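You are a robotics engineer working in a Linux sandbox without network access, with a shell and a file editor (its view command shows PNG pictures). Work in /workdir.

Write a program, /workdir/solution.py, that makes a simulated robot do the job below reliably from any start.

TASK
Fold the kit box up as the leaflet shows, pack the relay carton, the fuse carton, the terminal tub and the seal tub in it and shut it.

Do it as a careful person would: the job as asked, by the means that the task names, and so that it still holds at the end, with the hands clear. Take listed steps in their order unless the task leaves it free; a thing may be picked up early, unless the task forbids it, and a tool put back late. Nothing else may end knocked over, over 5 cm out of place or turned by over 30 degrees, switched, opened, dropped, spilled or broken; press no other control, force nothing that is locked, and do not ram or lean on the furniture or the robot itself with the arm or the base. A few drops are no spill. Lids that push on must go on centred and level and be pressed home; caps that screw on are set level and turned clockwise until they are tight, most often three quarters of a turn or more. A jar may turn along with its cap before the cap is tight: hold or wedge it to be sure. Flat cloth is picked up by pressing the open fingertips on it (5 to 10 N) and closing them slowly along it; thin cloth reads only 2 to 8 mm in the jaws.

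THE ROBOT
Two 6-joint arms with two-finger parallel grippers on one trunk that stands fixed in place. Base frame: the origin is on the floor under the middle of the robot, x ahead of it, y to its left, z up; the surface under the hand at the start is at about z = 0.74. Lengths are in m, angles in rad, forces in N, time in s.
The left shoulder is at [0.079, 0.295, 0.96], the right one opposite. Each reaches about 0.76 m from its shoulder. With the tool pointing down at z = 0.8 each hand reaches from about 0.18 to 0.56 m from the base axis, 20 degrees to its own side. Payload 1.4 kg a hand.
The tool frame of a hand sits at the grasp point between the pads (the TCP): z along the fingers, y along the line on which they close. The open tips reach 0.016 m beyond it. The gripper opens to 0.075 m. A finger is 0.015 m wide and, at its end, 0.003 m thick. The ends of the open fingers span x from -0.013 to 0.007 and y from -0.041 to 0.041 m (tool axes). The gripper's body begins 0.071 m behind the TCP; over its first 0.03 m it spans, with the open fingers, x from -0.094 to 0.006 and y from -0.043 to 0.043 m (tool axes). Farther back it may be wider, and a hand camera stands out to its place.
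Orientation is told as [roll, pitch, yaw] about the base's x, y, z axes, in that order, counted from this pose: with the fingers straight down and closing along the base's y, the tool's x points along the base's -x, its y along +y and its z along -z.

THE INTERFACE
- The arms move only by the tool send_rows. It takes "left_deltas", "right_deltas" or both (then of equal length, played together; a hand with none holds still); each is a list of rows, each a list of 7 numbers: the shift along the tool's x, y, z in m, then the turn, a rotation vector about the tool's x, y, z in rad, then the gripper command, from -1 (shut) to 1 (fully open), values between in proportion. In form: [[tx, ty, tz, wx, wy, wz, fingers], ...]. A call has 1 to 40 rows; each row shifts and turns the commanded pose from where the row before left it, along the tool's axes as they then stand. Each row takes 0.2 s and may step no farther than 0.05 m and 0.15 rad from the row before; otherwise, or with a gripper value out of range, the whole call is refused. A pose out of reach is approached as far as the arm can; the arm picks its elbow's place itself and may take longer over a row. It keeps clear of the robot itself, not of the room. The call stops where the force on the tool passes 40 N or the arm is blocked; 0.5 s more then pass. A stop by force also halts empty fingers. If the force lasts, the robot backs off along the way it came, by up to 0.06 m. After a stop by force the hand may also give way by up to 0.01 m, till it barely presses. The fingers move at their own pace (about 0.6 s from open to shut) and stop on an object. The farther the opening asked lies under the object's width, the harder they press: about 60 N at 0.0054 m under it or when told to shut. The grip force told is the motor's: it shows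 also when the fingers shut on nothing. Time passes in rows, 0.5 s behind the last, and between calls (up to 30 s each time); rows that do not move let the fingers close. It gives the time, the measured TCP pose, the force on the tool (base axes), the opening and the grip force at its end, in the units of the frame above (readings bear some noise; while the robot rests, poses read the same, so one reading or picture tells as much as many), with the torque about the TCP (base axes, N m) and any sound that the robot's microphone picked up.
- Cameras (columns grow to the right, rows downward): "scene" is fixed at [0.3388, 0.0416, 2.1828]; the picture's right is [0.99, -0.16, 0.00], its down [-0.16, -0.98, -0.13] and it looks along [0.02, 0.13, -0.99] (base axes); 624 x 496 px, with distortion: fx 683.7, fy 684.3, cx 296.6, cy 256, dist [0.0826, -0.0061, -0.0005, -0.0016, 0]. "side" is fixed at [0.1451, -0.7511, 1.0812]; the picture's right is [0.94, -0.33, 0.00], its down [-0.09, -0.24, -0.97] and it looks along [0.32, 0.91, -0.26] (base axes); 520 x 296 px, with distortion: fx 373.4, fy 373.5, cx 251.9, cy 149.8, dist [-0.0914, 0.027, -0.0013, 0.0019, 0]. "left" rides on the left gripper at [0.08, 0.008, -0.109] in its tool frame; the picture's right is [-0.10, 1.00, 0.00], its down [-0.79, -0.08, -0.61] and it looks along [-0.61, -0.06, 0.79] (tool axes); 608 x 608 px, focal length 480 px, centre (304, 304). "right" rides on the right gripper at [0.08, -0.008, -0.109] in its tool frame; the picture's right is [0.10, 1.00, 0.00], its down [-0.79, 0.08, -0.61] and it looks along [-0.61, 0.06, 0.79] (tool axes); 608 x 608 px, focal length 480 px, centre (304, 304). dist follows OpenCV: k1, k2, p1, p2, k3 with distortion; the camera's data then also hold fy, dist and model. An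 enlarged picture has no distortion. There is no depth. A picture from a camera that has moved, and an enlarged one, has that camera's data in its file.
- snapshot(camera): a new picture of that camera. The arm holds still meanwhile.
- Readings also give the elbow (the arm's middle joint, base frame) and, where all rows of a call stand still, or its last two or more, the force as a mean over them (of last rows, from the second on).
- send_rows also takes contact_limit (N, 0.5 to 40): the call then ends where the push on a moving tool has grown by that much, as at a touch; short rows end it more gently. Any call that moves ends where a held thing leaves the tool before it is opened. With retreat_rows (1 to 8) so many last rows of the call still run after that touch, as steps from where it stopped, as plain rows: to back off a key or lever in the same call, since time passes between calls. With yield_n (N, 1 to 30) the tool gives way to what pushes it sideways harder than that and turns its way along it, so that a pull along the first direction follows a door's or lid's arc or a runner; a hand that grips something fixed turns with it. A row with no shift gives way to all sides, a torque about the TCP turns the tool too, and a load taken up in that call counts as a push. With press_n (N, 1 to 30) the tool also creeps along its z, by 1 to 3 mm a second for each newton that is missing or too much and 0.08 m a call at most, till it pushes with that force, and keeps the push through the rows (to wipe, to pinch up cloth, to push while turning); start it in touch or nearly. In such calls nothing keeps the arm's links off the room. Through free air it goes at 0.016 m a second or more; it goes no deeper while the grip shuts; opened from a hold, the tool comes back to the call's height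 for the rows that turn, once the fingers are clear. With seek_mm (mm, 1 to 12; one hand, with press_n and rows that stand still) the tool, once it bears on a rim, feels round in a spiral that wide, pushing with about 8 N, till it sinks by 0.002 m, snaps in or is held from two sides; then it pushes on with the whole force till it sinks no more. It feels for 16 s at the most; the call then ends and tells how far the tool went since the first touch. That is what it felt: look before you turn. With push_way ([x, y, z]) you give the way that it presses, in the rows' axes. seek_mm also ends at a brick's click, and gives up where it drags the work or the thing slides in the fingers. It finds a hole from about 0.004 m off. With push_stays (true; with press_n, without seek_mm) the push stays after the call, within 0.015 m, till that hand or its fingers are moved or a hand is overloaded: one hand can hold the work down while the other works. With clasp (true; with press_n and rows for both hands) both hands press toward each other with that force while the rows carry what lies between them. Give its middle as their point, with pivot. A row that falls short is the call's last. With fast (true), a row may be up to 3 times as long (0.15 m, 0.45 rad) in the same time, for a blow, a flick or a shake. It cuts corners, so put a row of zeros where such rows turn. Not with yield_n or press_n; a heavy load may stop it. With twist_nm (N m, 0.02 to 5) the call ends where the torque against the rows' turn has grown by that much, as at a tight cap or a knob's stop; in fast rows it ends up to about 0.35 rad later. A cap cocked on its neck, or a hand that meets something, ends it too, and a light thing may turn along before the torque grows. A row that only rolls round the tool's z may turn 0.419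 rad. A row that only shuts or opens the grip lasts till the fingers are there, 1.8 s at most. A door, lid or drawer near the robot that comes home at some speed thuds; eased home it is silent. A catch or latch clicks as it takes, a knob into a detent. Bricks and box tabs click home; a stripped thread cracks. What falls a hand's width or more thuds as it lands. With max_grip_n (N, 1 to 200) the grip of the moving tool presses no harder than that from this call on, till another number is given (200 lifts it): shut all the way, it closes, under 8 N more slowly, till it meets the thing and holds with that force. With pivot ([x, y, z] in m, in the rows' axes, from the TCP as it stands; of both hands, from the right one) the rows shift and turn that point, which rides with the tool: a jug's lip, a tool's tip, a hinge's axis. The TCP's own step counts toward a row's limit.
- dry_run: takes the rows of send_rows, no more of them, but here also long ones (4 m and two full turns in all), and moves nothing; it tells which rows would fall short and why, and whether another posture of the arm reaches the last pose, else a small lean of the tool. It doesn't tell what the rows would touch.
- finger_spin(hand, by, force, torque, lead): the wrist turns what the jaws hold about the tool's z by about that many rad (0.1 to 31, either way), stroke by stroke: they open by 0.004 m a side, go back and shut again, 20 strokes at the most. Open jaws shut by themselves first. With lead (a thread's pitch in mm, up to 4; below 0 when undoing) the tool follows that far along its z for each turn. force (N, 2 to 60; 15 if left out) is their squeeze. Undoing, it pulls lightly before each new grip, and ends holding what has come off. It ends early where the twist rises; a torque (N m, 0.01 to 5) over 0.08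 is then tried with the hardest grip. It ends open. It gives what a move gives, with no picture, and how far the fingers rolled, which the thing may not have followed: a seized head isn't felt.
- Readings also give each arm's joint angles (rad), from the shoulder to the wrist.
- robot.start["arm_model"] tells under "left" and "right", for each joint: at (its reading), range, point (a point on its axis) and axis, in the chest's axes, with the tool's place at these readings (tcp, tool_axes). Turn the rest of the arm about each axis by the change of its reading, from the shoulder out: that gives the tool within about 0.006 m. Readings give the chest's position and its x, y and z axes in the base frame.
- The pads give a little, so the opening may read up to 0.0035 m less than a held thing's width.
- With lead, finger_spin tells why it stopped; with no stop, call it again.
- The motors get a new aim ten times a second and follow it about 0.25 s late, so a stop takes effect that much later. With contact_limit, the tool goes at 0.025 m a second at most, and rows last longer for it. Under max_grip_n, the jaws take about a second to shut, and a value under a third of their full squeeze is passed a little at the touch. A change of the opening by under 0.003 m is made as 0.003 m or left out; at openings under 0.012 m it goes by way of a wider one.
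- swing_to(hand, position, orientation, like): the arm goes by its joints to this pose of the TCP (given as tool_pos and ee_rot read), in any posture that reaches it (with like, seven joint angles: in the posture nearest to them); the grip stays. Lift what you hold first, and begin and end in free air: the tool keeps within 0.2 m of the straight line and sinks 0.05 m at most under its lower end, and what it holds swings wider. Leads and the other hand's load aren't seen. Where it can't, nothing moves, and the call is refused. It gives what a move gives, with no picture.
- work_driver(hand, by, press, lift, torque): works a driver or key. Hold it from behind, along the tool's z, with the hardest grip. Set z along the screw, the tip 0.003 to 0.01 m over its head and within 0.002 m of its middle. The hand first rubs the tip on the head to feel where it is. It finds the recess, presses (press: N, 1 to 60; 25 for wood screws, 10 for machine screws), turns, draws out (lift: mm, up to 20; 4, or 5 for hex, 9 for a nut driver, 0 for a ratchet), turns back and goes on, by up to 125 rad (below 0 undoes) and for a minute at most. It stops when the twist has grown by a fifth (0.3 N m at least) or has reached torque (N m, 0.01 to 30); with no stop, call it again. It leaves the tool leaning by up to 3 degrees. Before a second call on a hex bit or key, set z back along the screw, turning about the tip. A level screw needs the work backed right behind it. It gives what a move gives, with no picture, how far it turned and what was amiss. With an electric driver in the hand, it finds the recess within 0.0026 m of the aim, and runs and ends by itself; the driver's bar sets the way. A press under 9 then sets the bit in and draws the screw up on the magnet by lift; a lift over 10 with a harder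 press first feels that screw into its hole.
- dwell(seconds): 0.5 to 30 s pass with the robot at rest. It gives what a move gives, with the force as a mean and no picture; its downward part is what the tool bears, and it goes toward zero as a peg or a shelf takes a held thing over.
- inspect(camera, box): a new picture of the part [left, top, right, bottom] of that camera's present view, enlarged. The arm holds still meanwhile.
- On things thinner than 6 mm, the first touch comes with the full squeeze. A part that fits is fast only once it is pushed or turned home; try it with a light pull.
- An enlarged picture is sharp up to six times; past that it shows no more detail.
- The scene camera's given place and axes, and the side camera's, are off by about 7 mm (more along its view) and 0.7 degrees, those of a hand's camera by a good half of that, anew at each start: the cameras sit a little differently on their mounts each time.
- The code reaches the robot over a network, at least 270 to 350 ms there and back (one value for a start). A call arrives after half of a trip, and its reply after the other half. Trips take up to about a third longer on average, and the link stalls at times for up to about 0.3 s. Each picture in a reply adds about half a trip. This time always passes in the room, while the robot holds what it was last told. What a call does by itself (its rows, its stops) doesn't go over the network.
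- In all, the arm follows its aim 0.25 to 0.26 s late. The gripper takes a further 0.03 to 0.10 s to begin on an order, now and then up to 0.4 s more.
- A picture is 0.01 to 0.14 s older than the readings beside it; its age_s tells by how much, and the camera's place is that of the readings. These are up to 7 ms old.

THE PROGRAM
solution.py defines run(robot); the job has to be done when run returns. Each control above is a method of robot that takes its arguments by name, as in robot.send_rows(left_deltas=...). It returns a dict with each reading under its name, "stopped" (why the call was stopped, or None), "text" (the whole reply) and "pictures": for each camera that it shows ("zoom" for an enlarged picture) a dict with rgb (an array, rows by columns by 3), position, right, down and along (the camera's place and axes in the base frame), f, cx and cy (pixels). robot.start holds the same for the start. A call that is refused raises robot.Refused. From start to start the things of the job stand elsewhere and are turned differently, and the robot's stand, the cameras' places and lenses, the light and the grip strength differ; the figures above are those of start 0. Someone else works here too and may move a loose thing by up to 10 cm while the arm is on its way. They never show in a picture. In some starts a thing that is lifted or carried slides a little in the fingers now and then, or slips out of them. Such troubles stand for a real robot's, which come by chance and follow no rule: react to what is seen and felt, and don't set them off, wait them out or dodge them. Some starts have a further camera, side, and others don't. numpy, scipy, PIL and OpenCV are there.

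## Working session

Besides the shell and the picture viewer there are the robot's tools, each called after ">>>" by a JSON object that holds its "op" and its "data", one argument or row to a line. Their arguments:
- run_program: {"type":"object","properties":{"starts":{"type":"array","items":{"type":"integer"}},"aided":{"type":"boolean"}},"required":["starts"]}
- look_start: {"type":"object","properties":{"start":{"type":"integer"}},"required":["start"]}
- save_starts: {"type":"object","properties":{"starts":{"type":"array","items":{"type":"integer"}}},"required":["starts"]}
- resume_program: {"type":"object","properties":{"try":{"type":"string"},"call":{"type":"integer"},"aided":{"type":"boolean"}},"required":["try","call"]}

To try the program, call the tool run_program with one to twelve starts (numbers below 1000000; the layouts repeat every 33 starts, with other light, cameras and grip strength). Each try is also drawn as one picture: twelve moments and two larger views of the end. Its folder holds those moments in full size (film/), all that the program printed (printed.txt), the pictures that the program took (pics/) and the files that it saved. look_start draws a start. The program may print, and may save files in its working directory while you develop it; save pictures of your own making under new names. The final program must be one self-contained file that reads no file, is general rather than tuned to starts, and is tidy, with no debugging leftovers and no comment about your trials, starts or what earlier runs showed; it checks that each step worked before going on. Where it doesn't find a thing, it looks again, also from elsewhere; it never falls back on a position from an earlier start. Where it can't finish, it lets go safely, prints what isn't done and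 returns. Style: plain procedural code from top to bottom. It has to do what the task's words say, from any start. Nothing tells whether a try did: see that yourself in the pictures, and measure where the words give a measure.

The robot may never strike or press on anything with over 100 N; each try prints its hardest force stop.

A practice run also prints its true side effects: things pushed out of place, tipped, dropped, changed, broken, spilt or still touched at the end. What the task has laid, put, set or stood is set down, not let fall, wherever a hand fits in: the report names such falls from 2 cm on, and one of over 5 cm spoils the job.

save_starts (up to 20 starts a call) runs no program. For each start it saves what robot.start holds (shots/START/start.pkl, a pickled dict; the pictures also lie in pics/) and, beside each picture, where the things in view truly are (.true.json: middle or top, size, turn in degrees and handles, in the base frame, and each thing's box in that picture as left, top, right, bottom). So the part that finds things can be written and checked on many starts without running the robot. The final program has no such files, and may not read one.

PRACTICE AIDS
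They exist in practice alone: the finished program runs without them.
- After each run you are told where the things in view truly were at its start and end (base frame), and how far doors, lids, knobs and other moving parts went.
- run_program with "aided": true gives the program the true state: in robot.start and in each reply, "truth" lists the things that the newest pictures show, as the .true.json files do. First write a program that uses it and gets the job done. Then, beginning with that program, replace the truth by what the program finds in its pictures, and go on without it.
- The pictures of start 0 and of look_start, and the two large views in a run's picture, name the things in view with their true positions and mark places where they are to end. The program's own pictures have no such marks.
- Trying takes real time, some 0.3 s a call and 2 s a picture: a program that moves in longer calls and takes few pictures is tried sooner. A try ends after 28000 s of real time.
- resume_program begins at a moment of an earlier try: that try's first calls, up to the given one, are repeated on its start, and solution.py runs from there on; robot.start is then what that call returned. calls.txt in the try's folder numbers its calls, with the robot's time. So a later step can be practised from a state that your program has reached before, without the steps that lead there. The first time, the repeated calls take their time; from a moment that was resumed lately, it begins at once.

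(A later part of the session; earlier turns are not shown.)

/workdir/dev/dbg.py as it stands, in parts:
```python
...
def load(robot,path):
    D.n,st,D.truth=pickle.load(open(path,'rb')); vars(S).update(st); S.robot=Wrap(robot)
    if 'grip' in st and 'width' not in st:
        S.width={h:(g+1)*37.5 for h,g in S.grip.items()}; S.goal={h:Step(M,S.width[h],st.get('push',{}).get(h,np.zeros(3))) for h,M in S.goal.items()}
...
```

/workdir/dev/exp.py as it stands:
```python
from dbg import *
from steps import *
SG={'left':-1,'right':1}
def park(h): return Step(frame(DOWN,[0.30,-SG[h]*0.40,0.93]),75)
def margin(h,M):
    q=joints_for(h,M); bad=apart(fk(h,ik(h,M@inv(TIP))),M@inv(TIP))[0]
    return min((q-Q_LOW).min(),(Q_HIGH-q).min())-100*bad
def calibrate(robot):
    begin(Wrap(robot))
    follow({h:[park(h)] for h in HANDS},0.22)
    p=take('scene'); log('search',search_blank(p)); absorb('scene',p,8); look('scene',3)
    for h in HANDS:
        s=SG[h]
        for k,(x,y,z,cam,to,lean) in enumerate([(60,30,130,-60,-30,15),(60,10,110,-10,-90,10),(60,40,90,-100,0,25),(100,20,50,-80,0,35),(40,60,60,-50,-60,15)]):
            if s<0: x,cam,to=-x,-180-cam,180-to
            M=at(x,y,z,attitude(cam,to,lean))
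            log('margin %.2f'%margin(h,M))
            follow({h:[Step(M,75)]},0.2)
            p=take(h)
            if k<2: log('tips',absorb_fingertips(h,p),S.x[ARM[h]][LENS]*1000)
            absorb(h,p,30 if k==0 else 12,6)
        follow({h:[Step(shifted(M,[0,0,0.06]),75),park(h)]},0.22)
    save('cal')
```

```bash
cd /workdir && cat dev/steps.py; cat solution.py
```

```text
import core
from core import *

SIGN = {'left': -1, 'right': 1}
OTHER = {'left': 'right', 'right': 'left'}
UP = np.array([0, 0, 1.0])


def sin(degrees):
    return np.sin(degrees * DEG)


def cos(degrees):
    return np.cos(degrees * DEG)


def step(hand, place, stance, width=0, pad=None, force=(0, 0, 0)):
    """A step in the box's axes (mm, degrees, N) as told for the right hand; the left hand's is its mirror image.

    With pad (a bearing), the place is not the middle between the tips but the tip of the finger on that side.
    """
    R = attitude(*stance)
    aside = 0 if pad is None else np.sign(R[:, 1] @ [cos(pad), sin(pad), 0]) * width / 2
    place = np.array(place) - aside * R[:, 1]
    mirror = np.diag([SIGN[hand], 1, 1])
    return Step(at(*mirror @ place, mirror @ R @ np.diag([1, SIGN[hand], 1])), width, rz(S.x[5]) @ mirror @ force)


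def wait(seconds):
    note(S.robot.dwell(seconds=seconds))
    core.trace('wait')


def hold_floor(hand, x, y, press=16, stance=(-90, 0, 28), check=True):
    high = max(18, (present(hand).pose[2, 3] - TABLE) / MM)
    follow({hand: [step(hand, (x, y, z), stance) for z in (high, 18)]})
    if check:
        look(hand)
    follow({hand: [step(hand, (x, y, 3), stance, force=(0, 0, -f)) for f in (0, press)]}, 0.04)


def lift_hand(hand, z=85):
    M, width, _ = present(hand)
    follow({hand: [Step(M, width), Step(shifted(M, UP * max(TABLE + z * MM - M[2, 3], 0)), width)]})


def stand_by(hand):
    lift_hand(hand)
    follow({hand: [step(hand, (170, 0, 85), (-90, 0, 15))]})


def edge_point(radius, angle, bite, lean):
    """Distance out and height of a fingertip whose pad bears on the edge of a flap (mm)."""
    slope = min(lean, 90 - angle)
    return (radius * cos(angle) + 1.5 * sin(angle) - bite * sin(slope),
            1.5 + radius * sin(angle) - 1.5 * cos(angle) - bite * cos(slope))


def reached(hand):
    """Where the fingertips are, in the terms of step()."""
    return (inv(at(0, 0, 0, np.eye(3))) @ core.tip(hand))[:3, 3] / MM * [SIGN[hand], 1, 1]


def prise_side(hand, grip=13):
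    def P(x, z, force=(0, 0, 0)):
        return step(hand, (x, 0, z), (-90, 0, 6), 36, 0, force)
    follow({hand: [P(140, 70), P(137, 9)]})
    look(hand)
    follow({hand: [P(135, 0, (0, 0, -4)), P(129, 0, (-grip, 0, -4))]}, 0.03, rest=2)
    for z in range(15, 40, 3):
        follow({hand: [P(129, z, (-grip, 0, 0))]}, 0.02, rest=0)
        if reached(hand)[2] > 22:
            break
    x, _, z = reached(hand) + [18, 0, 0]
    follow({hand: [P(x, z), P(x, 62), P(142, 62), P(142, 9)]}, 0.1)


def push_side(hand):
    def P(angle, push):
        lean = np.interp(angle, (20, 90, 150), (25, 15, 5))
        out, z = edge_point(43, angle, np.interp(angle, (5, 60, 110), (3, 7, 10)), lean)
        rise = min(lean, 90 - angle)
        return step(hand, (86.5 + out, 0, max(z, 0)), (-90, 0, lean), 36, 0, (-push * cos(rise), 0, push * sin(rise)))
    follow({hand: [step(hand, (x, 0, 0), (-90, 0, 25), 36, 0, (-f, 0, -3)) for x, f in ((139, 0), (129, 7))]}, 0.03, rest=2)
    follow({hand: [P(a, np.interp(a, (20, 45, 70, 120, 135, 150), (8, 4, 3, 3, 5, 9))) for a in range(10, 151, 10)]}, 0.035)
    wait(25)
    back = [P(a, 0) for a in range(135, 65, -15)]
    follow({hand: back + [step(hand, (108, 0, 70), (-90, 0, 15), 36, 0)]}, 0.05)
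    expect(hand[0] + 'side', 85, 6)


def turn_ear(hand, end, last=132):
    """Swing the front (end -1) or back (end 1) ear inward."""
    def P(angle, z=22, push=0):
        c, s = cos(angle), sin(angle)
        stance = (min(90 - angle, 45), 10, 18) if end < 0 else (-90, -40, 20)
        return step(hand, (90 - 36 * s + 6 * c, end * (63.2 + 36 * c + 6 * s), z), stance, force=(-push * c, -push * end * s, 0))
    follow({hand: [P(-25, 80), P(-25)]})
    look(hand)
    follow({hand: [P(angle, push=1) for angle in np.linspace(0, last, 10)]}, 0.04)
    wait(10)
    follow({hand: [P(last - 30), P(last - 60), P(last - 65, 80)]}, 0.06)
    expect(hand[0] + ('fe' if end < 0 else 'be'), 82, 8)


def walls_and_ears():
    hold_floor('left', 34, 0, 20)
    prise_side('right')
    push_side('right')
    stand_by('left')
    hold_floor('right', 34, 0, 20)
    prise_side('left')
    push_side('left')
    turn_ear('left', 1)
    turn_ear('left', -1)
    stand_by('left')
    stand_by('right')
    hold_floor('left', 34, 0)
    turn_ear('right', 1)
    turn_ear('right', -1)


def stance2(camera, sideways, back):
    """A stance from a lean to the hand's own side and a lean toward the front of the box."""
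    return camera, np.arctan2(-back, sideways) / DEG, np.hypot(sideways, back)


def prise_front(hand, grip=9):
    def P(y, z, force=(0, 0, 0), lean=25, x=12):
        return step(hand, (x, y, z + 1.5), stance2(0, 15, lean), 24, -90, force)
    follow({hand: [P(-165, 60, lean=10, x=130), P(-168, 30, lean=10), P(-164, 8, lean=10)]})
    look(hand)
    follow({hand: [P(-162, 0, (0, 0, -4), 10), P(-156, 0, (0, grip, -4), 10)]}, 0.03, rest=2)
    follow({hand: [P(-156, 0, (0, grip, 0), 10), P(-154, 18, (0, grip, 1), 10)]}, 0.03, rest=10)
    follow({hand: [P(-155, 10, (0, 4, 0), 10), P(-156, 5, (0, 1, 0), 10), P(-159, 4, lean=10), P(-168, 5, lean=10)]}, 0.02)
    follow({hand: [P(-164, 0, (0, 0, -3)), P(-156, 0, (0, 6, -3))]}, 0.03, rest=2)
    follow({hand: [P(y, z, (0, f, 2.5)) for y, z, f in ((-153, 18, 6), (-146, 32, 5), (-134, 46, 4), (-118, 60, 3))]}, 0.03, rest=5)
    follow({hand: [P(-134, 46), P(-152, 30), P(-170, 20)]}, 0.03)
    expect('front', 18, 6)


def hold_side(hand, press=18):
    """Pinch a side wall, set it upright and press the box down by it."""
    def P(x, z, width, lean, push=(0, 0, 0)):
        return step(hand, (x, -3, z), stance2(-90, lean, -11), width, force=push)
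    follow({hand: [P(104, 85, 40, 10), P(94, 25, 40, 10)]})
    look(hand)
    follow({hand: [P(86.5, 10, 24, 0), P(86.5, 4, 0, 0), P(86.5, 3, 0, 0, (-2, 0, -press))]}, 0.03, rest=2)
    expect(hand[0] + 'side', 90, 2)


def roll_point(front, top, inner, bite, lean):
    """Where a fingertip bears on the outside of the inner wall near its edge, and the slope of that contact."""
    angles = np.cumsum([front, top, inner])
    slope = min(lean, 90 - angles[2])
    y = -66.5 - cos(angles) @ [43, 6.9, 39.8] - 1.5 * sin(angles[2]) + bite * sin(slope)
    z = 1.5 + sin(angles) @ [43, 6.9, 39.8] - 1.5 * cos(angles[2]) - bite * cos(slope)
    return y, z, slope


ROLL = [  # front, top, inner, lean, opening, push
    (8, 0, 0, 25, 0, 0), (16, 4, 3, 25, 0, 5), (28, 7, 6, 25, 0, 4), (42, 7, 6, 25, 0, 3), (58, 6, 5, 22, 0, 2.5),
    (75, 6, 5, 18, 14, 2.5), (90, 8, 7, 12, 24, 3), (92, 18, 14, 8, 32, 7), (92, 42, 10, 4, 36, 5), (92, 66, 9, 0, 38, 5),
    (91, 85, 12, 0, 38, 8), (91, 92, 25, 0, 35, 11), (90, 92, 45, 0, 30, 7), (90, 92, 62, 0, 24, 3), (90, 90, 75, 0, 18, 1)]


def roll_front(hand, first=0, last=99):
    path = []
    for front, top, inner, lean, width, push in ROLL[first:last]:
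        y, z, slope = roll_point(front, top, inner, 13, lean - 10)
        path.append(step(hand, (26, y - 3 * max(cos(slope), 0), max(z, 3)), stance2(0, 30 - 0.5 * lean, lean), width, 90,
                         (0, push * cos(slope), push * sin(slope))))
    follow({hand: path}, 0.04)


def on_blank(name, place, **folds):
    """A point of a panel (mm, as told on the flat blank) and the panel's axes, in the box's axes, at these folds."""
    angles = S.x[FOLDS].copy()
    for key, degrees in folds.items():
        angles[NAMES.index(key) - 1] = degrees * DEG
    F = panel_frames(frame(p=(0, 0, CARD / 2)), angles)[NAMES.index(name)]
    return apply(F, np.array(place) * MM) / MM, F[:3, :3]


def posed(hand, place, R, width, force=(0, 0, 0)):
    mirror = np.diag([SIGN[hand], 1, 1])
    return Step(at(*mirror @ place, mirror @ R @ np.diag([1, SIGN[hand], 1])), width, rz(S.x[5]) @ mirror @ force)


def pinch(hand, name, place, bearing, camera, width, back_off=0, force=(0, 0, 0), **folds):
    """A step with the jaws about a panel's faces, the fingers pointing along a bearing of the flat blank."""
    point, axes = on_blank(name, (*place, 0), **folds)
    z = np.array([cos(bearing), sin(bearing), 0])
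    x = camera * np.cross(UP, z)
    R = axes @ np.stack([x, np.cross(z, x), z], 1)
    return posed(hand, point - back_off * R[:, 2], R, width, force)


def shift_box(hand, x, y, yaw, rise):
    """Carry the pinched box to another place on the bench, ending this high (mm)."""
    grip = inv(at(0, 0, 0, np.eye(3))) @ present(hand).pose
    S.x[0], S.x[1], S.x[5] = x, y, yaw * DEG
    follow({hand: [Step(at(0, 0, rise, np.eye(3)) @ grip, 0)]}, 0.05, 0.3)


def raise_lid(x, y, yaw):
    def wall(z, width):
        return step('left', (87, 20, z), stance2(-90, 0, 8), width)

    def under(back, lid, out=0, push=0):
        point, _ = on_blank('lid', (100 + out, 168, -1.5), back=back, lid=lid)
        angle = back + lid
        point += [0, 7 * sin(angle), -18 * max(cos(angle), 0)]
        point[2] = max(point[2], 2)
        return step('right', point, stance2(-90, 52, 12), 0, force=(0, -push * sin(angle), push * cos(angle)))
    follow({'left': [wall(85, 30), wall(55, 30)]})
    look('left')
    follow({'left': [wall(22, 30)]}, 0.08)
    set_grip('left', 0)
    follow({'left': [wall(57, 0)]}, 0.05)
    shift_box('left', x, y, yaw, 0)
    beside = under(0, 0, 45)
    follow({'right': [beside._replace(pose=shifted(beside.pose, UP * 0.08)), beside, under(0, 0)]}, 0.1)
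    follow({'left': [wall(26, 0)]}, 0.05)
    set_grip('left', 30)
    follow({'left': [wall(70, 30)]})
    hold_floor('left', 30, -10, 18, stance2(-10, 22, 14), False)
    follow({'right': [under(b, 5, 0, f) for b, f in ((10, 3), (20, 3), (35, 2), (50, 1.5), (65, 1.5), (80, 1.5), (92, 2))]}, 0.05)
    wait(10)
    follow({'right': [under(b, 0) for b in (75, 60, 45)] + [under(40, 0, 45)]}, 0.06)
    expect('back', 53, 6)


def twist_flap(hand, last, back=(53, 80)):
    def P(flap, back, width=0, back_off=0):
        return pinch(hand, 'flap', (55, 254), 195, -1, width, back_off, back=back, lid=0, flap=flap)
    follow({hand: [P(0, back[0], 36, 45)]})
    look(hand)
    follow({hand: [P(0, back[0], 36)]}, 0.06)
    set_grip(hand, 0)
    follow({hand: [P(a, np.interp(a, (0, 40), back)) for a in np.linspace(0, last, 12)]}, 0.05)
    wait(10)
    follow({hand: [P(last * s, np.interp(s, (0.6, 1), (back[0] + 4, back[1]))) for s in (0.8, 0.6)]}, 0.05)
    set_grip(hand, 24)
    follow({hand: [P(last * 0.6, back[0] + 4, 24, 45)]}, 0.06)
    expect('flap', 0.58 * last, 8)


def twist_wing(hand, last, back=(53, 60), bearing=195):
    def P(wing, back, width=0, back_off=0):
        return pinch(hand, 'rwing', (101, 185), bearing, 1, width, back_off, back=back, lid=0, rwing=wing)
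    follow({hand: [P(0, back[0], 36, 45)]})
    look(hand)
    follow({hand: [P(0, back[0], 36)]}, 0.06)
    set_grip(hand, 0)
    follow({hand: [P(a, np.interp(a, (0, 40), back)) for a in np.linspace(0, last, 12)]}, 0.05)
    wait(10)
    follow({hand: [P(last * s, np.interp(s, (0.6, 1), back)) for s in (0.8, 0.6)]}, 0.05)
    set_grip(hand, 24)
    follow({hand: [P(last * 0.6, back[0], 24, 35)]}, 0.06)
    expect(hand[0] + 'wing', 0.58 * last, 8)
import sys; sys.path.insert(0,'/workdir/dev')
from exp import *
def run(robot):
    load(robot,'/workdir/runs/038_start24/ck_rolled.pkl')
    h='right'; use_truth(2); box_may_have_moved(0.003,0.02)
    follow({h:[step(h,(29,-63,70),stance2(0,25,0),30)]})
    P=lambda z,f=0,x=20: step(h,(x,-61,z),stance2(-80,12,5),0,force=(0,0,-f))
    follow({h:[P(70),P(58)]}); look(h)
    for f in (5,12,18,24,30):
        follow({h:[P(46,f)]},0.03,rest=2); log(S.now['text'].split('\n')[-1][:100], [k for k in S.now if not k.startswith(('left','right'))])
    follow({h:[P(47),P(70)]}); wait(3)
    stand_by(h); stand_by('left'); wait(3); peek()
    save('tray')
```

```bash
cd /workdir && cat dev/dbg.py dev/exp.py dev/clash.py dev/fake.py tools/reh.py tools/last.sh tools/mont.py; sed -n 394,414p dev/core.py; ls runs | tail -8; ls runs/039_start24 runs/039_start24/film
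```

```text
"""development wrapper: logging, overlays, checkpoints"""
import pickle,os,time,json,sys
import core
from core import *
np.set_printoptions(precision=1,suppress=True,linewidth=190)
TRUE={'rside':'right side','lside':'left side','rfe':'right front ear','lfe':'left front ear','rbe':'right back ear','lbe':'left back ear','front':'front wall','top':'wall top','inner':'inner wall','back':'back wall','lid':'lid','rwing':'right lid wing','lwing':'left lid wing','flap':'lid flap'}
D=types.SimpleNamespace(strict=True,n=0,truth={},seen={},f=None,t0=time.time())
def log(*a):
    if D.f is None: D.f=open('log.txt','a')
    print('[%d]'%D.n,*a,file=D.f); D.f.flush()
class Wrap:
    def __init__(s,r): s.r=r; s.start=r.start; s.Refused=r.Refused; s.see(r.start)
    def see(s,r):
        D.seen={t['name']:t for t in r.get('truth',[])} or D.seen; D.truth.update(D.seen)
    def __getattr__(s,k):
        def f(**kw):
            D.n+=1
            r=getattr(s.r,k)(**kw); s.see(r)
            if r.get('stopped'): log('STOPPED',r['stopped'])
            ex=[l for l in r['text'].split('\n') if not l.startswith(('clock','left_','right_','chest','left joints','right joints'))]
            if ex and k not in('inspect','snapshot','dry_run'): log('TEXT',str(ex)[:220])
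            if k=='send_rows' and 'out of reach' in r['text'] and D.strict: raise SystemExit('short')
            return r
        return f
def tang(): return {n:D.seen['kit box '+m]['now'] for n,m in TRUE.items() if 'kit box '+m in D.seen}
def tbox():
    b=D.truth.get('kit box'); return (b['centre'],b['yaw'],b['tilt']) if b else None
def inbox(h): return inv(at(0,0,0,np.eye(3)))@tip(h)
def show(tag='',hands=HANDS):
    log(tag,*['%s %s F%s'%(h[0],inbox(h)[:3,3]*1000,np.array(S.now[h+'_wrist_force'])) for h in hands],' '.join('%s=%.0f'%kv for kv in tang().items() if abs(kv[1])>=1),tbox())
def overlay(camera,p,x=None,k=1,edges=True):
    x=S.x if x is None else x
    im=p['rgb'][:,:,::-1].copy(); C=camera_pose(camera,p,x); F=panel_frames(box_pose(x),x[FOLDS])
    if k!=1: im=cv2.resize(im,None,fx=k,fy=k,interpolation=cv2.INTER_CUBIC)
    for i,o in enumerate(OUTLINES):
        P=apply(F[i],np.c_[o,np.zeros(len(o))])
        if ((P-C[:3,3])@C[:3,2]).min()>0.01: cv2.polylines(im,[np.round(((project(p,C,P)+0.5)*k-0.5)*16).astype(np.int32)],True,(0,255,255),1,cv2.LINE_AA,4)
    if edges:
        for u in card_edges(camera,p,C)[0]: im[int((u[1]+.5)*k),int((u[0]+.5)*k)]=(255,0,255)
    for h in HANDS:
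        for s in(-1,1):
            u=project(p,C,apply(tip(h),[0.0055,s*(S.now[h+'_gripper_width']/2+.001),0])); cv2.circle(im,tuple(int(v) for v in np.clip((u+.5)*k,-999,9999)),2,(0,0,255),-1)
    return im
def state(): return {k:v for k,v in vars(S).items() if k!='robot'}
_absorb=core.absorb
def absorb_(camera,p,*a,**kw):
    os.makedirs('ov',exist_ok=True)
    st=state(); st['now']={k:v for k,v in S.now.items() if k!='pictures'}; st.pop('scene')
    pickle.dump((camera,p,a,kw,st,dict(D.seen)),open('ov/%03d.pkl'%D.n,'wb'))
    t0={h:inbox(h)[:3,3] for h in HANDS}; t=time.process_time()
    ok=_absorb(camera,p,*a,**kw); ta=tang()
    log('look',camera,ok,'fit %.2f n %d'%S.last_fit,'%.1fs'%(time.process_time()-t),'jump',*[(inbox(h)[:3,3]-t0[h])*1000 for h in HANDS if h==camera],'box',S.x[:2]*1000,'%.1f'%(S.x[5]/DEG),tboxs()," ".join('%s=%.0f~%.0f/%s'%(n,fold(n),S.P[5+NAMES.index(n),5+NAMES.index(n)]**.5/DEG,'%.0f'%ta[n] if n in ta else '?') for n in NAMES[1:] if abs(fold(n))>1.5 or abs(ta.get(n,0))>1.5))
    cv2.imwrite('ov/%03d.jpg'%D.n,overlay(camera,p)); return ok
core.absorb=absorb=absorb_
_note=core.note
def note_(r):
    _note(r)
    if 'left_tool_pos' in r:
        with open('lag.pkl','ab') as f: pickle.dump((D.n,dict(S.aim),dict(S.q),{k:v for k,v in r.items() if k.startswith(('left_','right_','clock'))}),f)
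core.note=note=note_
def save(name):
    pickle.dump((D.n,state(),D.truth),open('ck_%s.pkl'%name,'wb')); log('CHECKPOINT',name,'call',D.n,'clock',S.now['clock'],'real %.0f'%(time.time()-D.t0))
def load(robot,path):
    D.n,st,D.truth=pickle.load(open(path,'rb')); vars(S).update(st); S.robot=Wrap(robot)
    if 'grip' in st and 'width' not in st:
        S.width={h:(g+1)*37.5 for h,g in S.grip.items()}; S.goal={h:Step(M,S.width[h],st.get('push',{}).get(h,np.zeros(3))) for h,M in S.goal.items()}
def use_truth(doubt=1.0):
    for n,a in tang().items(): expect(n,a,doubt)
def lean_of(h):
    z=-inbox(h)[:3,2]; return np.array([np.arctan2(z[0],z[2]),np.arctan2(z[1],z[2])])/DEG
def status(hands=HANDS):
    B=inv(at(0,0,0,np.eye(3)))
    return ' '.join('%s%s e%s F%s w%.0f'%(h[0].upper(),inbox(h)[:3,3]*1000,(inbox(h)[:3,3]-(B@S.goal[h].pose)[:3,3])*1000 if h in S.goal else '',(rz(S.x[5]).T@np.array(S.now[h+'_wrist_force'])).round().astype(int),S.now[h+'_gripper_width']*1000) for h in hands)+' | '+' '.join('%s=%.0f'%kv for kv in tang().items() if abs(kv[1])>=1)+' '+tboxs()
def tboxs():
    b=tbox(); return '(%.0f %.0f %.0f y%.0f t%.0f)'%(*(np.array(b[0])*1000),b[1],b[2]) if b else ''
_follow=core.follow
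def follow_(paths,*a,**kw):
    r=_follow(paths,*a,**kw); log(sys._getframe(1).f_code.co_name,status(paths)); return r
core.follow=follow=follow_
def peek(tag=''):
    p=take_close(apply(box_pose(),[0,0.03,0.03]),0.2); cv2.imwrite('peek%03d.jpg'%D.n,p['rgb'][:,:,::-1]); log('peek',tag,status([]))

core.trace=lambda tag: log(tag,status([]),'t%.0f real %.0f'%(S.now['clock'],time.time()-D.t0))
from dbg import *
from steps import *
SG={'left':-1,'right':1}
def park(h): return Step(frame(DOWN,[0.30,-SG[h]*0.40,0.93]),75)
def margin(h,M):
    q=joints_for(h,M); bad=apart(fk(h,ik(h,M@inv(TIP))),M@inv(TIP))[0]
    return min((q-Q_LOW).min(),(Q_HIGH-q).min())-100*bad
def calibrate(robot):
    begin(Wrap(robot))
    follow({h:[park(h)] for h in HANDS},0.22)
    p=take('scene'); log('search',search_blank(p)); absorb('scene',p,8); look('scene',3)
    for h in HANDS:
        s=SG[h]
        for k,(x,y,z,cam,to,lean) in enumerate([(60,30,130,-60,-30,15),(60,10,110,-10,-90,10),(60,40,90,-100,0,25),(100,20,50,-80,0,35),(40,60,60,-50,-60,15)]):
            if s<0: x,cam,to=-x,-180-cam,180-to
            M=at(x,y,z,attitude(cam,to,lean))
            log('margin %.2f'%margin(h,M))
            follow({h:[Step(M,75)]},0.2)
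            p=take(h)
            if k<2: log('tips',absorb_fingertips(h,p),S.x[ARM[h]][LENS]*1000)
            absorb(h,p,30 if k==0 else 12,6)
        follow({h:[Step(shifted(M,[0,0,0.06]),75),park(h)]},0.22)
    save('cal')
"""offline clearance model (dev only)"""
from core import *
from scipy.spatial import ConvexHull
from functools import lru_cache
def fill(part,step=0.006):
    h=ConvexHull(part,qhull_options='QJ'); out=[]
    for t in part[h.simplices]:
        n=int(max(np.linalg.norm(t-np.roll(t,1,0),axis=1))/step)+1
        a,b=np.meshgrid(np.arange(n+1),np.arange(n+1)); k=a+b<=n
        out.append(t[0]+np.outer(a[k]/n,t[1]-t[0])+np.outer(b[k]/n,t[2]-t[0]))
    P=np.vstack(out); return P[np.unique((P/step*1.5).round(),axis=0,return_index=True)[1]]
def lump(xs,ys,zs): return np.array([(x,y,z) for x in xs for y in ys for z in zs],float)*MM
@lru_cache(None)
def cloud(w):
    parts=gripper_parts(w*MM)[3:]
    P=[fill(p,0.003) for p in parts]; names=['finger']*len(P)
    for n,p in (('body',lump((-100,6),(-43,43),(-68,-92))),('motor',lump((-73,-15),(-29,29),(-92,-200))),('stalk',lump((-15,70),(-8,8),(-120,-135))),('cam',lump((68,102),(-18,18),(-103,-138)))):
        P.append(fill(p)); names.append(n)
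    return np.vstack(P),np.concatenate([[n]*len(p) for n,p in zip(names,P)])
def arm(h,q,w):
    M,pts,ax=links(h,q); P,N=cloud(round(w)); P=apply(M,P)
    s=np.linspace(0,1,25)[:,None]
    rods=np.vstack([pts[2]+s*(pts[3]-pts[2]),pts[3]+s[::3]*(pts[4]-pts[3]),pts[4]-s[::3]*ax[4]*0.068])
    return np.vstack([P,rods]),np.r_[N,['fore']*25,['wrist']*9,['nose']*9],np.r_[np.zeros(len(P)),[0.035]*25,[0.035]*18]
def gap(qL,wL,qR,wR):
    A,NA,rA=arm('left',qL,wL); B,NB,rB=arm('right',qR,wR); best=(9,)
    for k in (rB==0,rB>0):
        d,i=cKDTree(B[k]).query(A); d=d-rA-rB[k][i]-0.012*(rA>0)-0.012*(rB[k][i]>0); j=d.argmin(); best=min(best,(d[j],NA[j],NB[k][i[j]]))
    return best
"""offline rehearsal: replaces follow/look by geometric checks"""
import sys,core,clash
from core import *
np.set_printoptions(precision=0,suppress=True,linewidth=190)
F=types.SimpleNamespace(rows=[],verbose=True,gaps=True,ignore=set())
def setup(x=0.41,y=0.0,yaw=-90):
    start_estimate(); S.x[26:]=0; S.x[0],S.x[1],S.x[5]=x,y,yaw*DEG
    S.goal={'left':Step(frame(DOWN,[.3,.4,.9]),75),'right':Step(frame(DOWN,[.3,-.4,.9]),75)}; S.width={h:75 for h in HANDS}
    S.slack={h:np.zeros(6) for h in HANDS}; F.rows=[]
    S.robot=types.SimpleNamespace(dwell=lambda **k:{}); S.now={h+'_gripper_width':0.003 for h in HANDS}
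def card_gap(A,N,skip=()):
    Fr=panel_frames(box_pose(),S.x[FOLDS]); best=(9,'','')
    for i,o in enumerate(OUTLINES):
        if NAMES[i] in skip or (abs(Fr[i][2,2])>0.999 and apply(Fr[i],[*o[0],0])[2]<TABLE+.005): continue
        L=apply(inv(Fr[i]),A); k=np.nonzero((abs(L[:,2])<0.05)&(L[:,:2]>o.min(0)-.05).all(1)&(L[:,:2]<o.max(0)+.05).all(1))[0]
        if not len(k): continue
        L=L[k]; d=np.where(within(o,L[:,:2]),abs(L[:,2]),cKDTree(RIM_POINT[RIM_PANEL==i]).query(L)[0])-CARD/2; j=d.argmin(); best=min(best,(d[j],N[k[j]],NAMES[i]))
    return best
def follow(paths,speed=0,turn=0,rest=1,**o):
    n=max(map(len,paths.values())); jm=(9,);gp=(9,);mx=(9,);mz=(9,);cg=(9,'','',0)
    for k in range(n):
        new={h:p[min(k,len(p)-1)] for h,p in paths.items()}
        far=max(apart(S.goal[h].pose,v.pose)[0] for h,v in new.items())
        for s in ((0.33,.66,1) if far>0.04 else (1,)):
            M={h:between(S.goal[h].pose,new[h].pose,s) if h in new else S.goal[h].pose for h in HANDS}; q={h:ik(h,M[h]@inv(TIP)) for h in HANDS}
            W={h:S.goal[h].width+s*(new[h].width-S.goal[h].width) if h in new else S.goal[h].width for h in HANDS}
            for h in new:
                bad=apart(fk(h,q[h]),M[h]@inv(TIP))[0]; qq=q[h]+push_torques(h,q[h],new[h].force)/STIFFNESS
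                m=np.minimum(qq-Q_LOW,Q_HIGH-qq); m[2]=min(m[2],qq[2]+1.33-0.25); jm=min(jm,(m.min()-bad*10,h[0]+str(m.argmin()+1),k))
                if F.gaps:
                    A,N,r=clash.arm(h,q[h],W[h]); i=(A[:,0]-r+9*(A[:,2]-r>0.885)).argmin(); mx=min(mx,(A[i,0]-r[i],N[i]))
                    i=(A[:,2]+9*(N=='finger')).argmin(); mz=min(mz,(A[i,2]-TABLE,N[i]))
                    cg=min(cg,(*card_gap(A,N,F.ignore),k))
            if F.gaps:
                gp=min(gp,(*clash.gap(q['left'],W['left'],q['right'],W['right']),k))
                f={h:S.goal[h].force+s*(new.get(h,S.goal[h]).force-S.goal[h].force) for h in HANDS}
                if max(np.linalg.norm(v) for v in f.values())>1:
                    c={h:q[h]+push_torques(h,q[h],f[h])/STIFFNESS for h in HANDS}; g=clash.gap(c['left'],W['left'],c['right'],W['right']); gp=min(gp,(g[0],'CMD '+g[1],g[2],k))
        for h in new: S.goal[h]=new[h]
    name=sys._getframe(1).f_code.co_name; F.rows.append((name,jm,gp,mx,mz,cg))
    if F.verbose: line(name+' '+'+'.join(h[0] for h in paths),jm,gp,mx,mz,cg)
def line(name,jm,gp,mx,mz,cg):
    print('%-14s j %.2f %s@%d'%(name,*jm),*(['gap %.0f %s/%s@%d'%(gp[0]*1000,*gp[1:]),'x %.0f %s'%(mx[0]*1000,mx[1]),'z %.0f %s'%(mz[0]*1000,mz[1]),'card %.0f %s/%s@%d'%(cg[0]*1000,*cg[1:]) if cg[0]<0.03 else ''] if F.gaps else []))
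def summary():
    out={}
    for name,*r in F.rows: out[name]=[min(a,b) for a,b in zip(r,out.get(name,r))]
    for name,r in out.items(): line(name,*r)
def folds(**k):
    for n,a in k.items(): expect(n,a,1)
def ears(): folds(rside=72,lside=72,rfe=82,lfe=82,rbe=82,lbe=82)
def tray(): folds(rside=90,lside=90,rfe=90,lfe=90,rbe=82,lbe=82,front=90,top=90,inner=90)
core.follow=follow; core.look=lambda *a,**k:True; core.settle=lambda *a,**k:0; core.tip=lambda h:S.goal[h].pose; core.note=lambda r:None
def set_grip(h,w,**k): S.goal[h]=S.goal[h]._replace(width=w)
core.set_grip=set_grip
core.trace=lambda t:None
import steps
from steps import *
import sys; sys.path.insert(0,'/workdir/dev')
from fake import *
setup(*map(float,sys.argv[2:5])); F.verbose=len(sys.argv)>5
exec(sys.argv[1])
if not F.verbose: summary()
#!/bin/bash
d=$(ls -d /workdir/runs/* | tail -1); echo $d; sed -E "s/  */ /g; s/\[ /[/g; s/ \]/]/g; s/\.( |\])/\1/g; s/(${2:-zzz})=[-0-9~\/?]+ ?//g" $d/log.txt | cut -c1-${1:-200}
import sys,cv2,glob,numpy as np
# mont.py out cols size files...
out,cols,sz=sys.argv[1],int(sys.argv[2]),int(sys.argv[3]); fs=sys.argv[4:]
ims=[]
for f in fs:
    im=cv2.imread(f); k=sz/max(im.shape[:2]); im=cv2.resize(im,None,fx=k,fy=k,interpolation=cv2.INTER_AREA if k<1 else cv2.INTER_CUBIC)
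    cv2.putText(im,f.split('/')[-1][:-4],(4,14),0,0.5,(255,255,255),1); ims.append(im)
H=max(i.shape[0] for i in ims);W=max(i.shape[1] for i in ims)
ims=[cv2.copyMakeBorder(i,0,H-i.shape[0],0,W-i.shape[1],0) for i in ims]
while len(ims)%cols: ims.append(ims[0]*0)
cv2.imwrite(out,np.vstack([np.hstack(ims[k:k+cols]) for k in range(0,len(ims),cols)]))
                cv2.polylines(mask, [hull], True, 1, int(2 + 0.004 * picture['f'] / depth.mean()))
    return mask > 0


def sample(image, points):
    return map_coordinates(image, [points[..., 1], points[..., 0]], order=1, mode='nearest')


def card_mask(red, blue, light):
    return (red > 0.06) & (red < 0.5) & (blue < -0.15) & (blue > -0.75) & (light > 0.25)


def card_edges(camera, picture, C):
    """Points, to a fraction of a pixel, where card meets bench, and the normals that point off the card."""
    image, red, blue, light = hues(camera, picture)
    card = card_mask(red, blue, light)
    warm = (cv2.GaussianBlur(red, (0, 0), 0.7) > 0).astype(np.uint8)
    ys, xs = np.nonzero(warm - cv2.erode(warm, np.array([[0, 1, 0], [1, 1, 1], [0, 1, 0]], np.uint8)))
    smooth = cv2.GaussianBlur(np.clip(red, -0.25, 0.25), (0, 0), 1.3)
    n = -unit(np.stack([cv2.Sobel(smooth, -1, 1, 0)[ys, xs], cv2.Sobel(smooth, -1, 0, 1)[ys, xs]], 1))
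    u = np.stack([xs, ys], 1) + 0.5 * n
032_start24
033_start24
034_start24
035_start24
036_start24
037_start24
038_start24
039_start24
runs/039_start24:
calls.txt
ck_tray.pkl
film
film.png
lag.pkl
log.txt
ov
peek148.jpg
pics
printed.txt
solution.py

runs/039_start24/film:
00_357s.png
01_357s.png
02_377s.png
03_377s.png
04_377s.png
05_377s.png
06_401s.png
07_401s.png
08_401s.png
09_401s.png
10_415s.png
11_415s.png
```

```bash
cd /workdir && ls view; cat shots/24/pics/*scene.true.json | python3 -c "
import sys,json
d=json.load(sys.stdin)
print(json.dumps(d)[:3500])"; nproc; free -g
```

```text
a.jpg
a.png
b.png
leaf.png
plans.png
pnp.pkl
rect.png
sheet0.jpg
sheet1.jpg
sheet2.jpg
sheet3.jpg
{"time_s": 0.0, "things": [{"name": "kit box", "centre": [0.393, 0.037, 0.741], "size": [0.173, 0.133, 0.003], "yaw": -81.0, "tilt": 0, "foot_top_z": [0.74, 0.743], "box": [275, 263, 371, 338]}, {"name": "relay carton", "centre": [0.569, 0.239, 0.755], "size": [0.046, 0.034, 0.03], "yaw": -139.0, "tilt": 0, "foot_top_z": [0.74, 0.77], "box": [215, 193, 242, 224]}, {"name": "kit box inside", "top": [0.395, 0.038, 0.743], "size": [0.146, 0.096], "yaw": -81.0}, {"name": "fuse carton", "centre": [0.562, 0.323, 0.75], "size": [0.055, 0.032, 0.02], "yaw": -135.0, "tilt": 0, "foot_top_z": [0.74, 0.76], "box": [173, 195, 203, 225]}, {"name": "terminal tub", "centre": [0.363, -0.221, 0.753], "size": [0.04, 0.04, 0.026], "yaw": -41.0, "tilt": 0, "foot_top_z": [0.74, 0.766], "box": [443, 311, 466, 332]}, {"name": "seal tub", "centre": [0.435, -0.215, 0.751], "size": [0.036, 0.036, 0.022], "yaw": 36.0, "tilt": 0, "foot_top_z": [0.74, 0.762]}, {"name": "kit box right front ear", "centre": [0.321, -0.084, 0.741], "handles": [[0.3, -0.083, 0.741]], "moves": "turns", "axis": [-0.16, 0.99, 0.0], "pivot":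 [0.348, -0.08, 0.741], "now": -0.0, "shut_open": [90.0, 0.0], "box": [371, 324, 393, 355]}, {"name": "kit box right side", "centre": [0.411, -0.069, 0.741], "moves": "turns", "axis": [-0.99, -0.16, 0.0], "pivot": [0.407, -0.048, 0.741], "now": 0.0, "shut_open": [90.0, 0.0], "box": [361, 263, 391, 327]}, {"name": "kit box front wall", "centre": [0.306, 0.023, 0.741], "moves": "turns", "axis": [-0.16, 0.99, 0.0], "pivot": [0.327, 0.027, 0.741], "now": -0.0, "shut_open": [90.0, 0.0], "box": [282, 328, 374, 360]}, {"name": "kit box wall top", "centre": [0.281, 0.019, 0.741], "moves": "turns", "axis": [-0.16, 0.99, 0.0], "pivot": [0.285, 0.02, 0.741], "now": -0.0, "shut_open": [90.0, 0.0], "box": [286, 350, 372, 362]}, {"name": "kit box inner wall", "centre": [0.257, 0.015, 0.741], "handles": [[0.244, 0.013, 0.741]], "moves": "turns", "axis": [-0.16, 0.99, 0.0], "pivot": [0.278, 0.019, 0.741], "now": -0.0, "shut_open": [90.0, 0.0], "box": [287, 353, 374, 385]}, {"name": "kit box right back ear", "centre": [0.497, -0.055, 0.741], "handles": [[0.514, -0.048, 0.741]], "moves": "turns", "axis": [0.16, -0.99, 0.0], "pivot": [0.473, -0.06, 0.741], "now": 0.0, "shut_open": [90.0, 0.0], "box": [359, 240, 379, 264]}, {"name": "kit box back wall", "centre": [0.48, 0.052, 0.741], "moves": "turns", "axis": [0.16, -0.99, 0.0], "pivot": [0.459, 0.048, 0.741], "now": -0.0, "shut_open": [90.0, 0.0], "box": [274, 242, 361, 272]}, {"name": "kit box left front ear", "centre": [0.286, 0.129, 0.741], "handles": [[0.267, 0.117, 0.741]], "moves": "turns", "axis": [-0.16, 0.99, 0.0], "pivot": [0.313, 0.134, 0.741], "now": -0.0, "shut_open": [90.0, 0.0], "box": [261, 336, 283, 367]}, {"name": "kit box left side", "centre": [0.375, 0.144, 0.741], "moves": "turns", "axis": [0.99, 0.16, 0.0], "pivot":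 [0.379, 0.123, 0.741], "now": 0.0, "shut_open": [90.0, 0.0], "box": [255, 272, 283, 338]}, {"name": "kit box right lid wing", "centre": [0.581, -0.031, 0.741], "handles": [[0.592, -0.04, 0.741]], "moves": "turns", "axis": [-0.99, -0.16, 0.0], "pivot": [0.575, -0.016, 0.741], "now": 0.0, "shut_open": [90.0, 0.0], "box": [348, 191, 369, 240]}]}
2
               total        used        free      shared  buff/cache   available
Mem:               3           0           3           0           0           3
Swap:              0           0           0
```

View /workdir/runs/039_start24/peek148.jpg

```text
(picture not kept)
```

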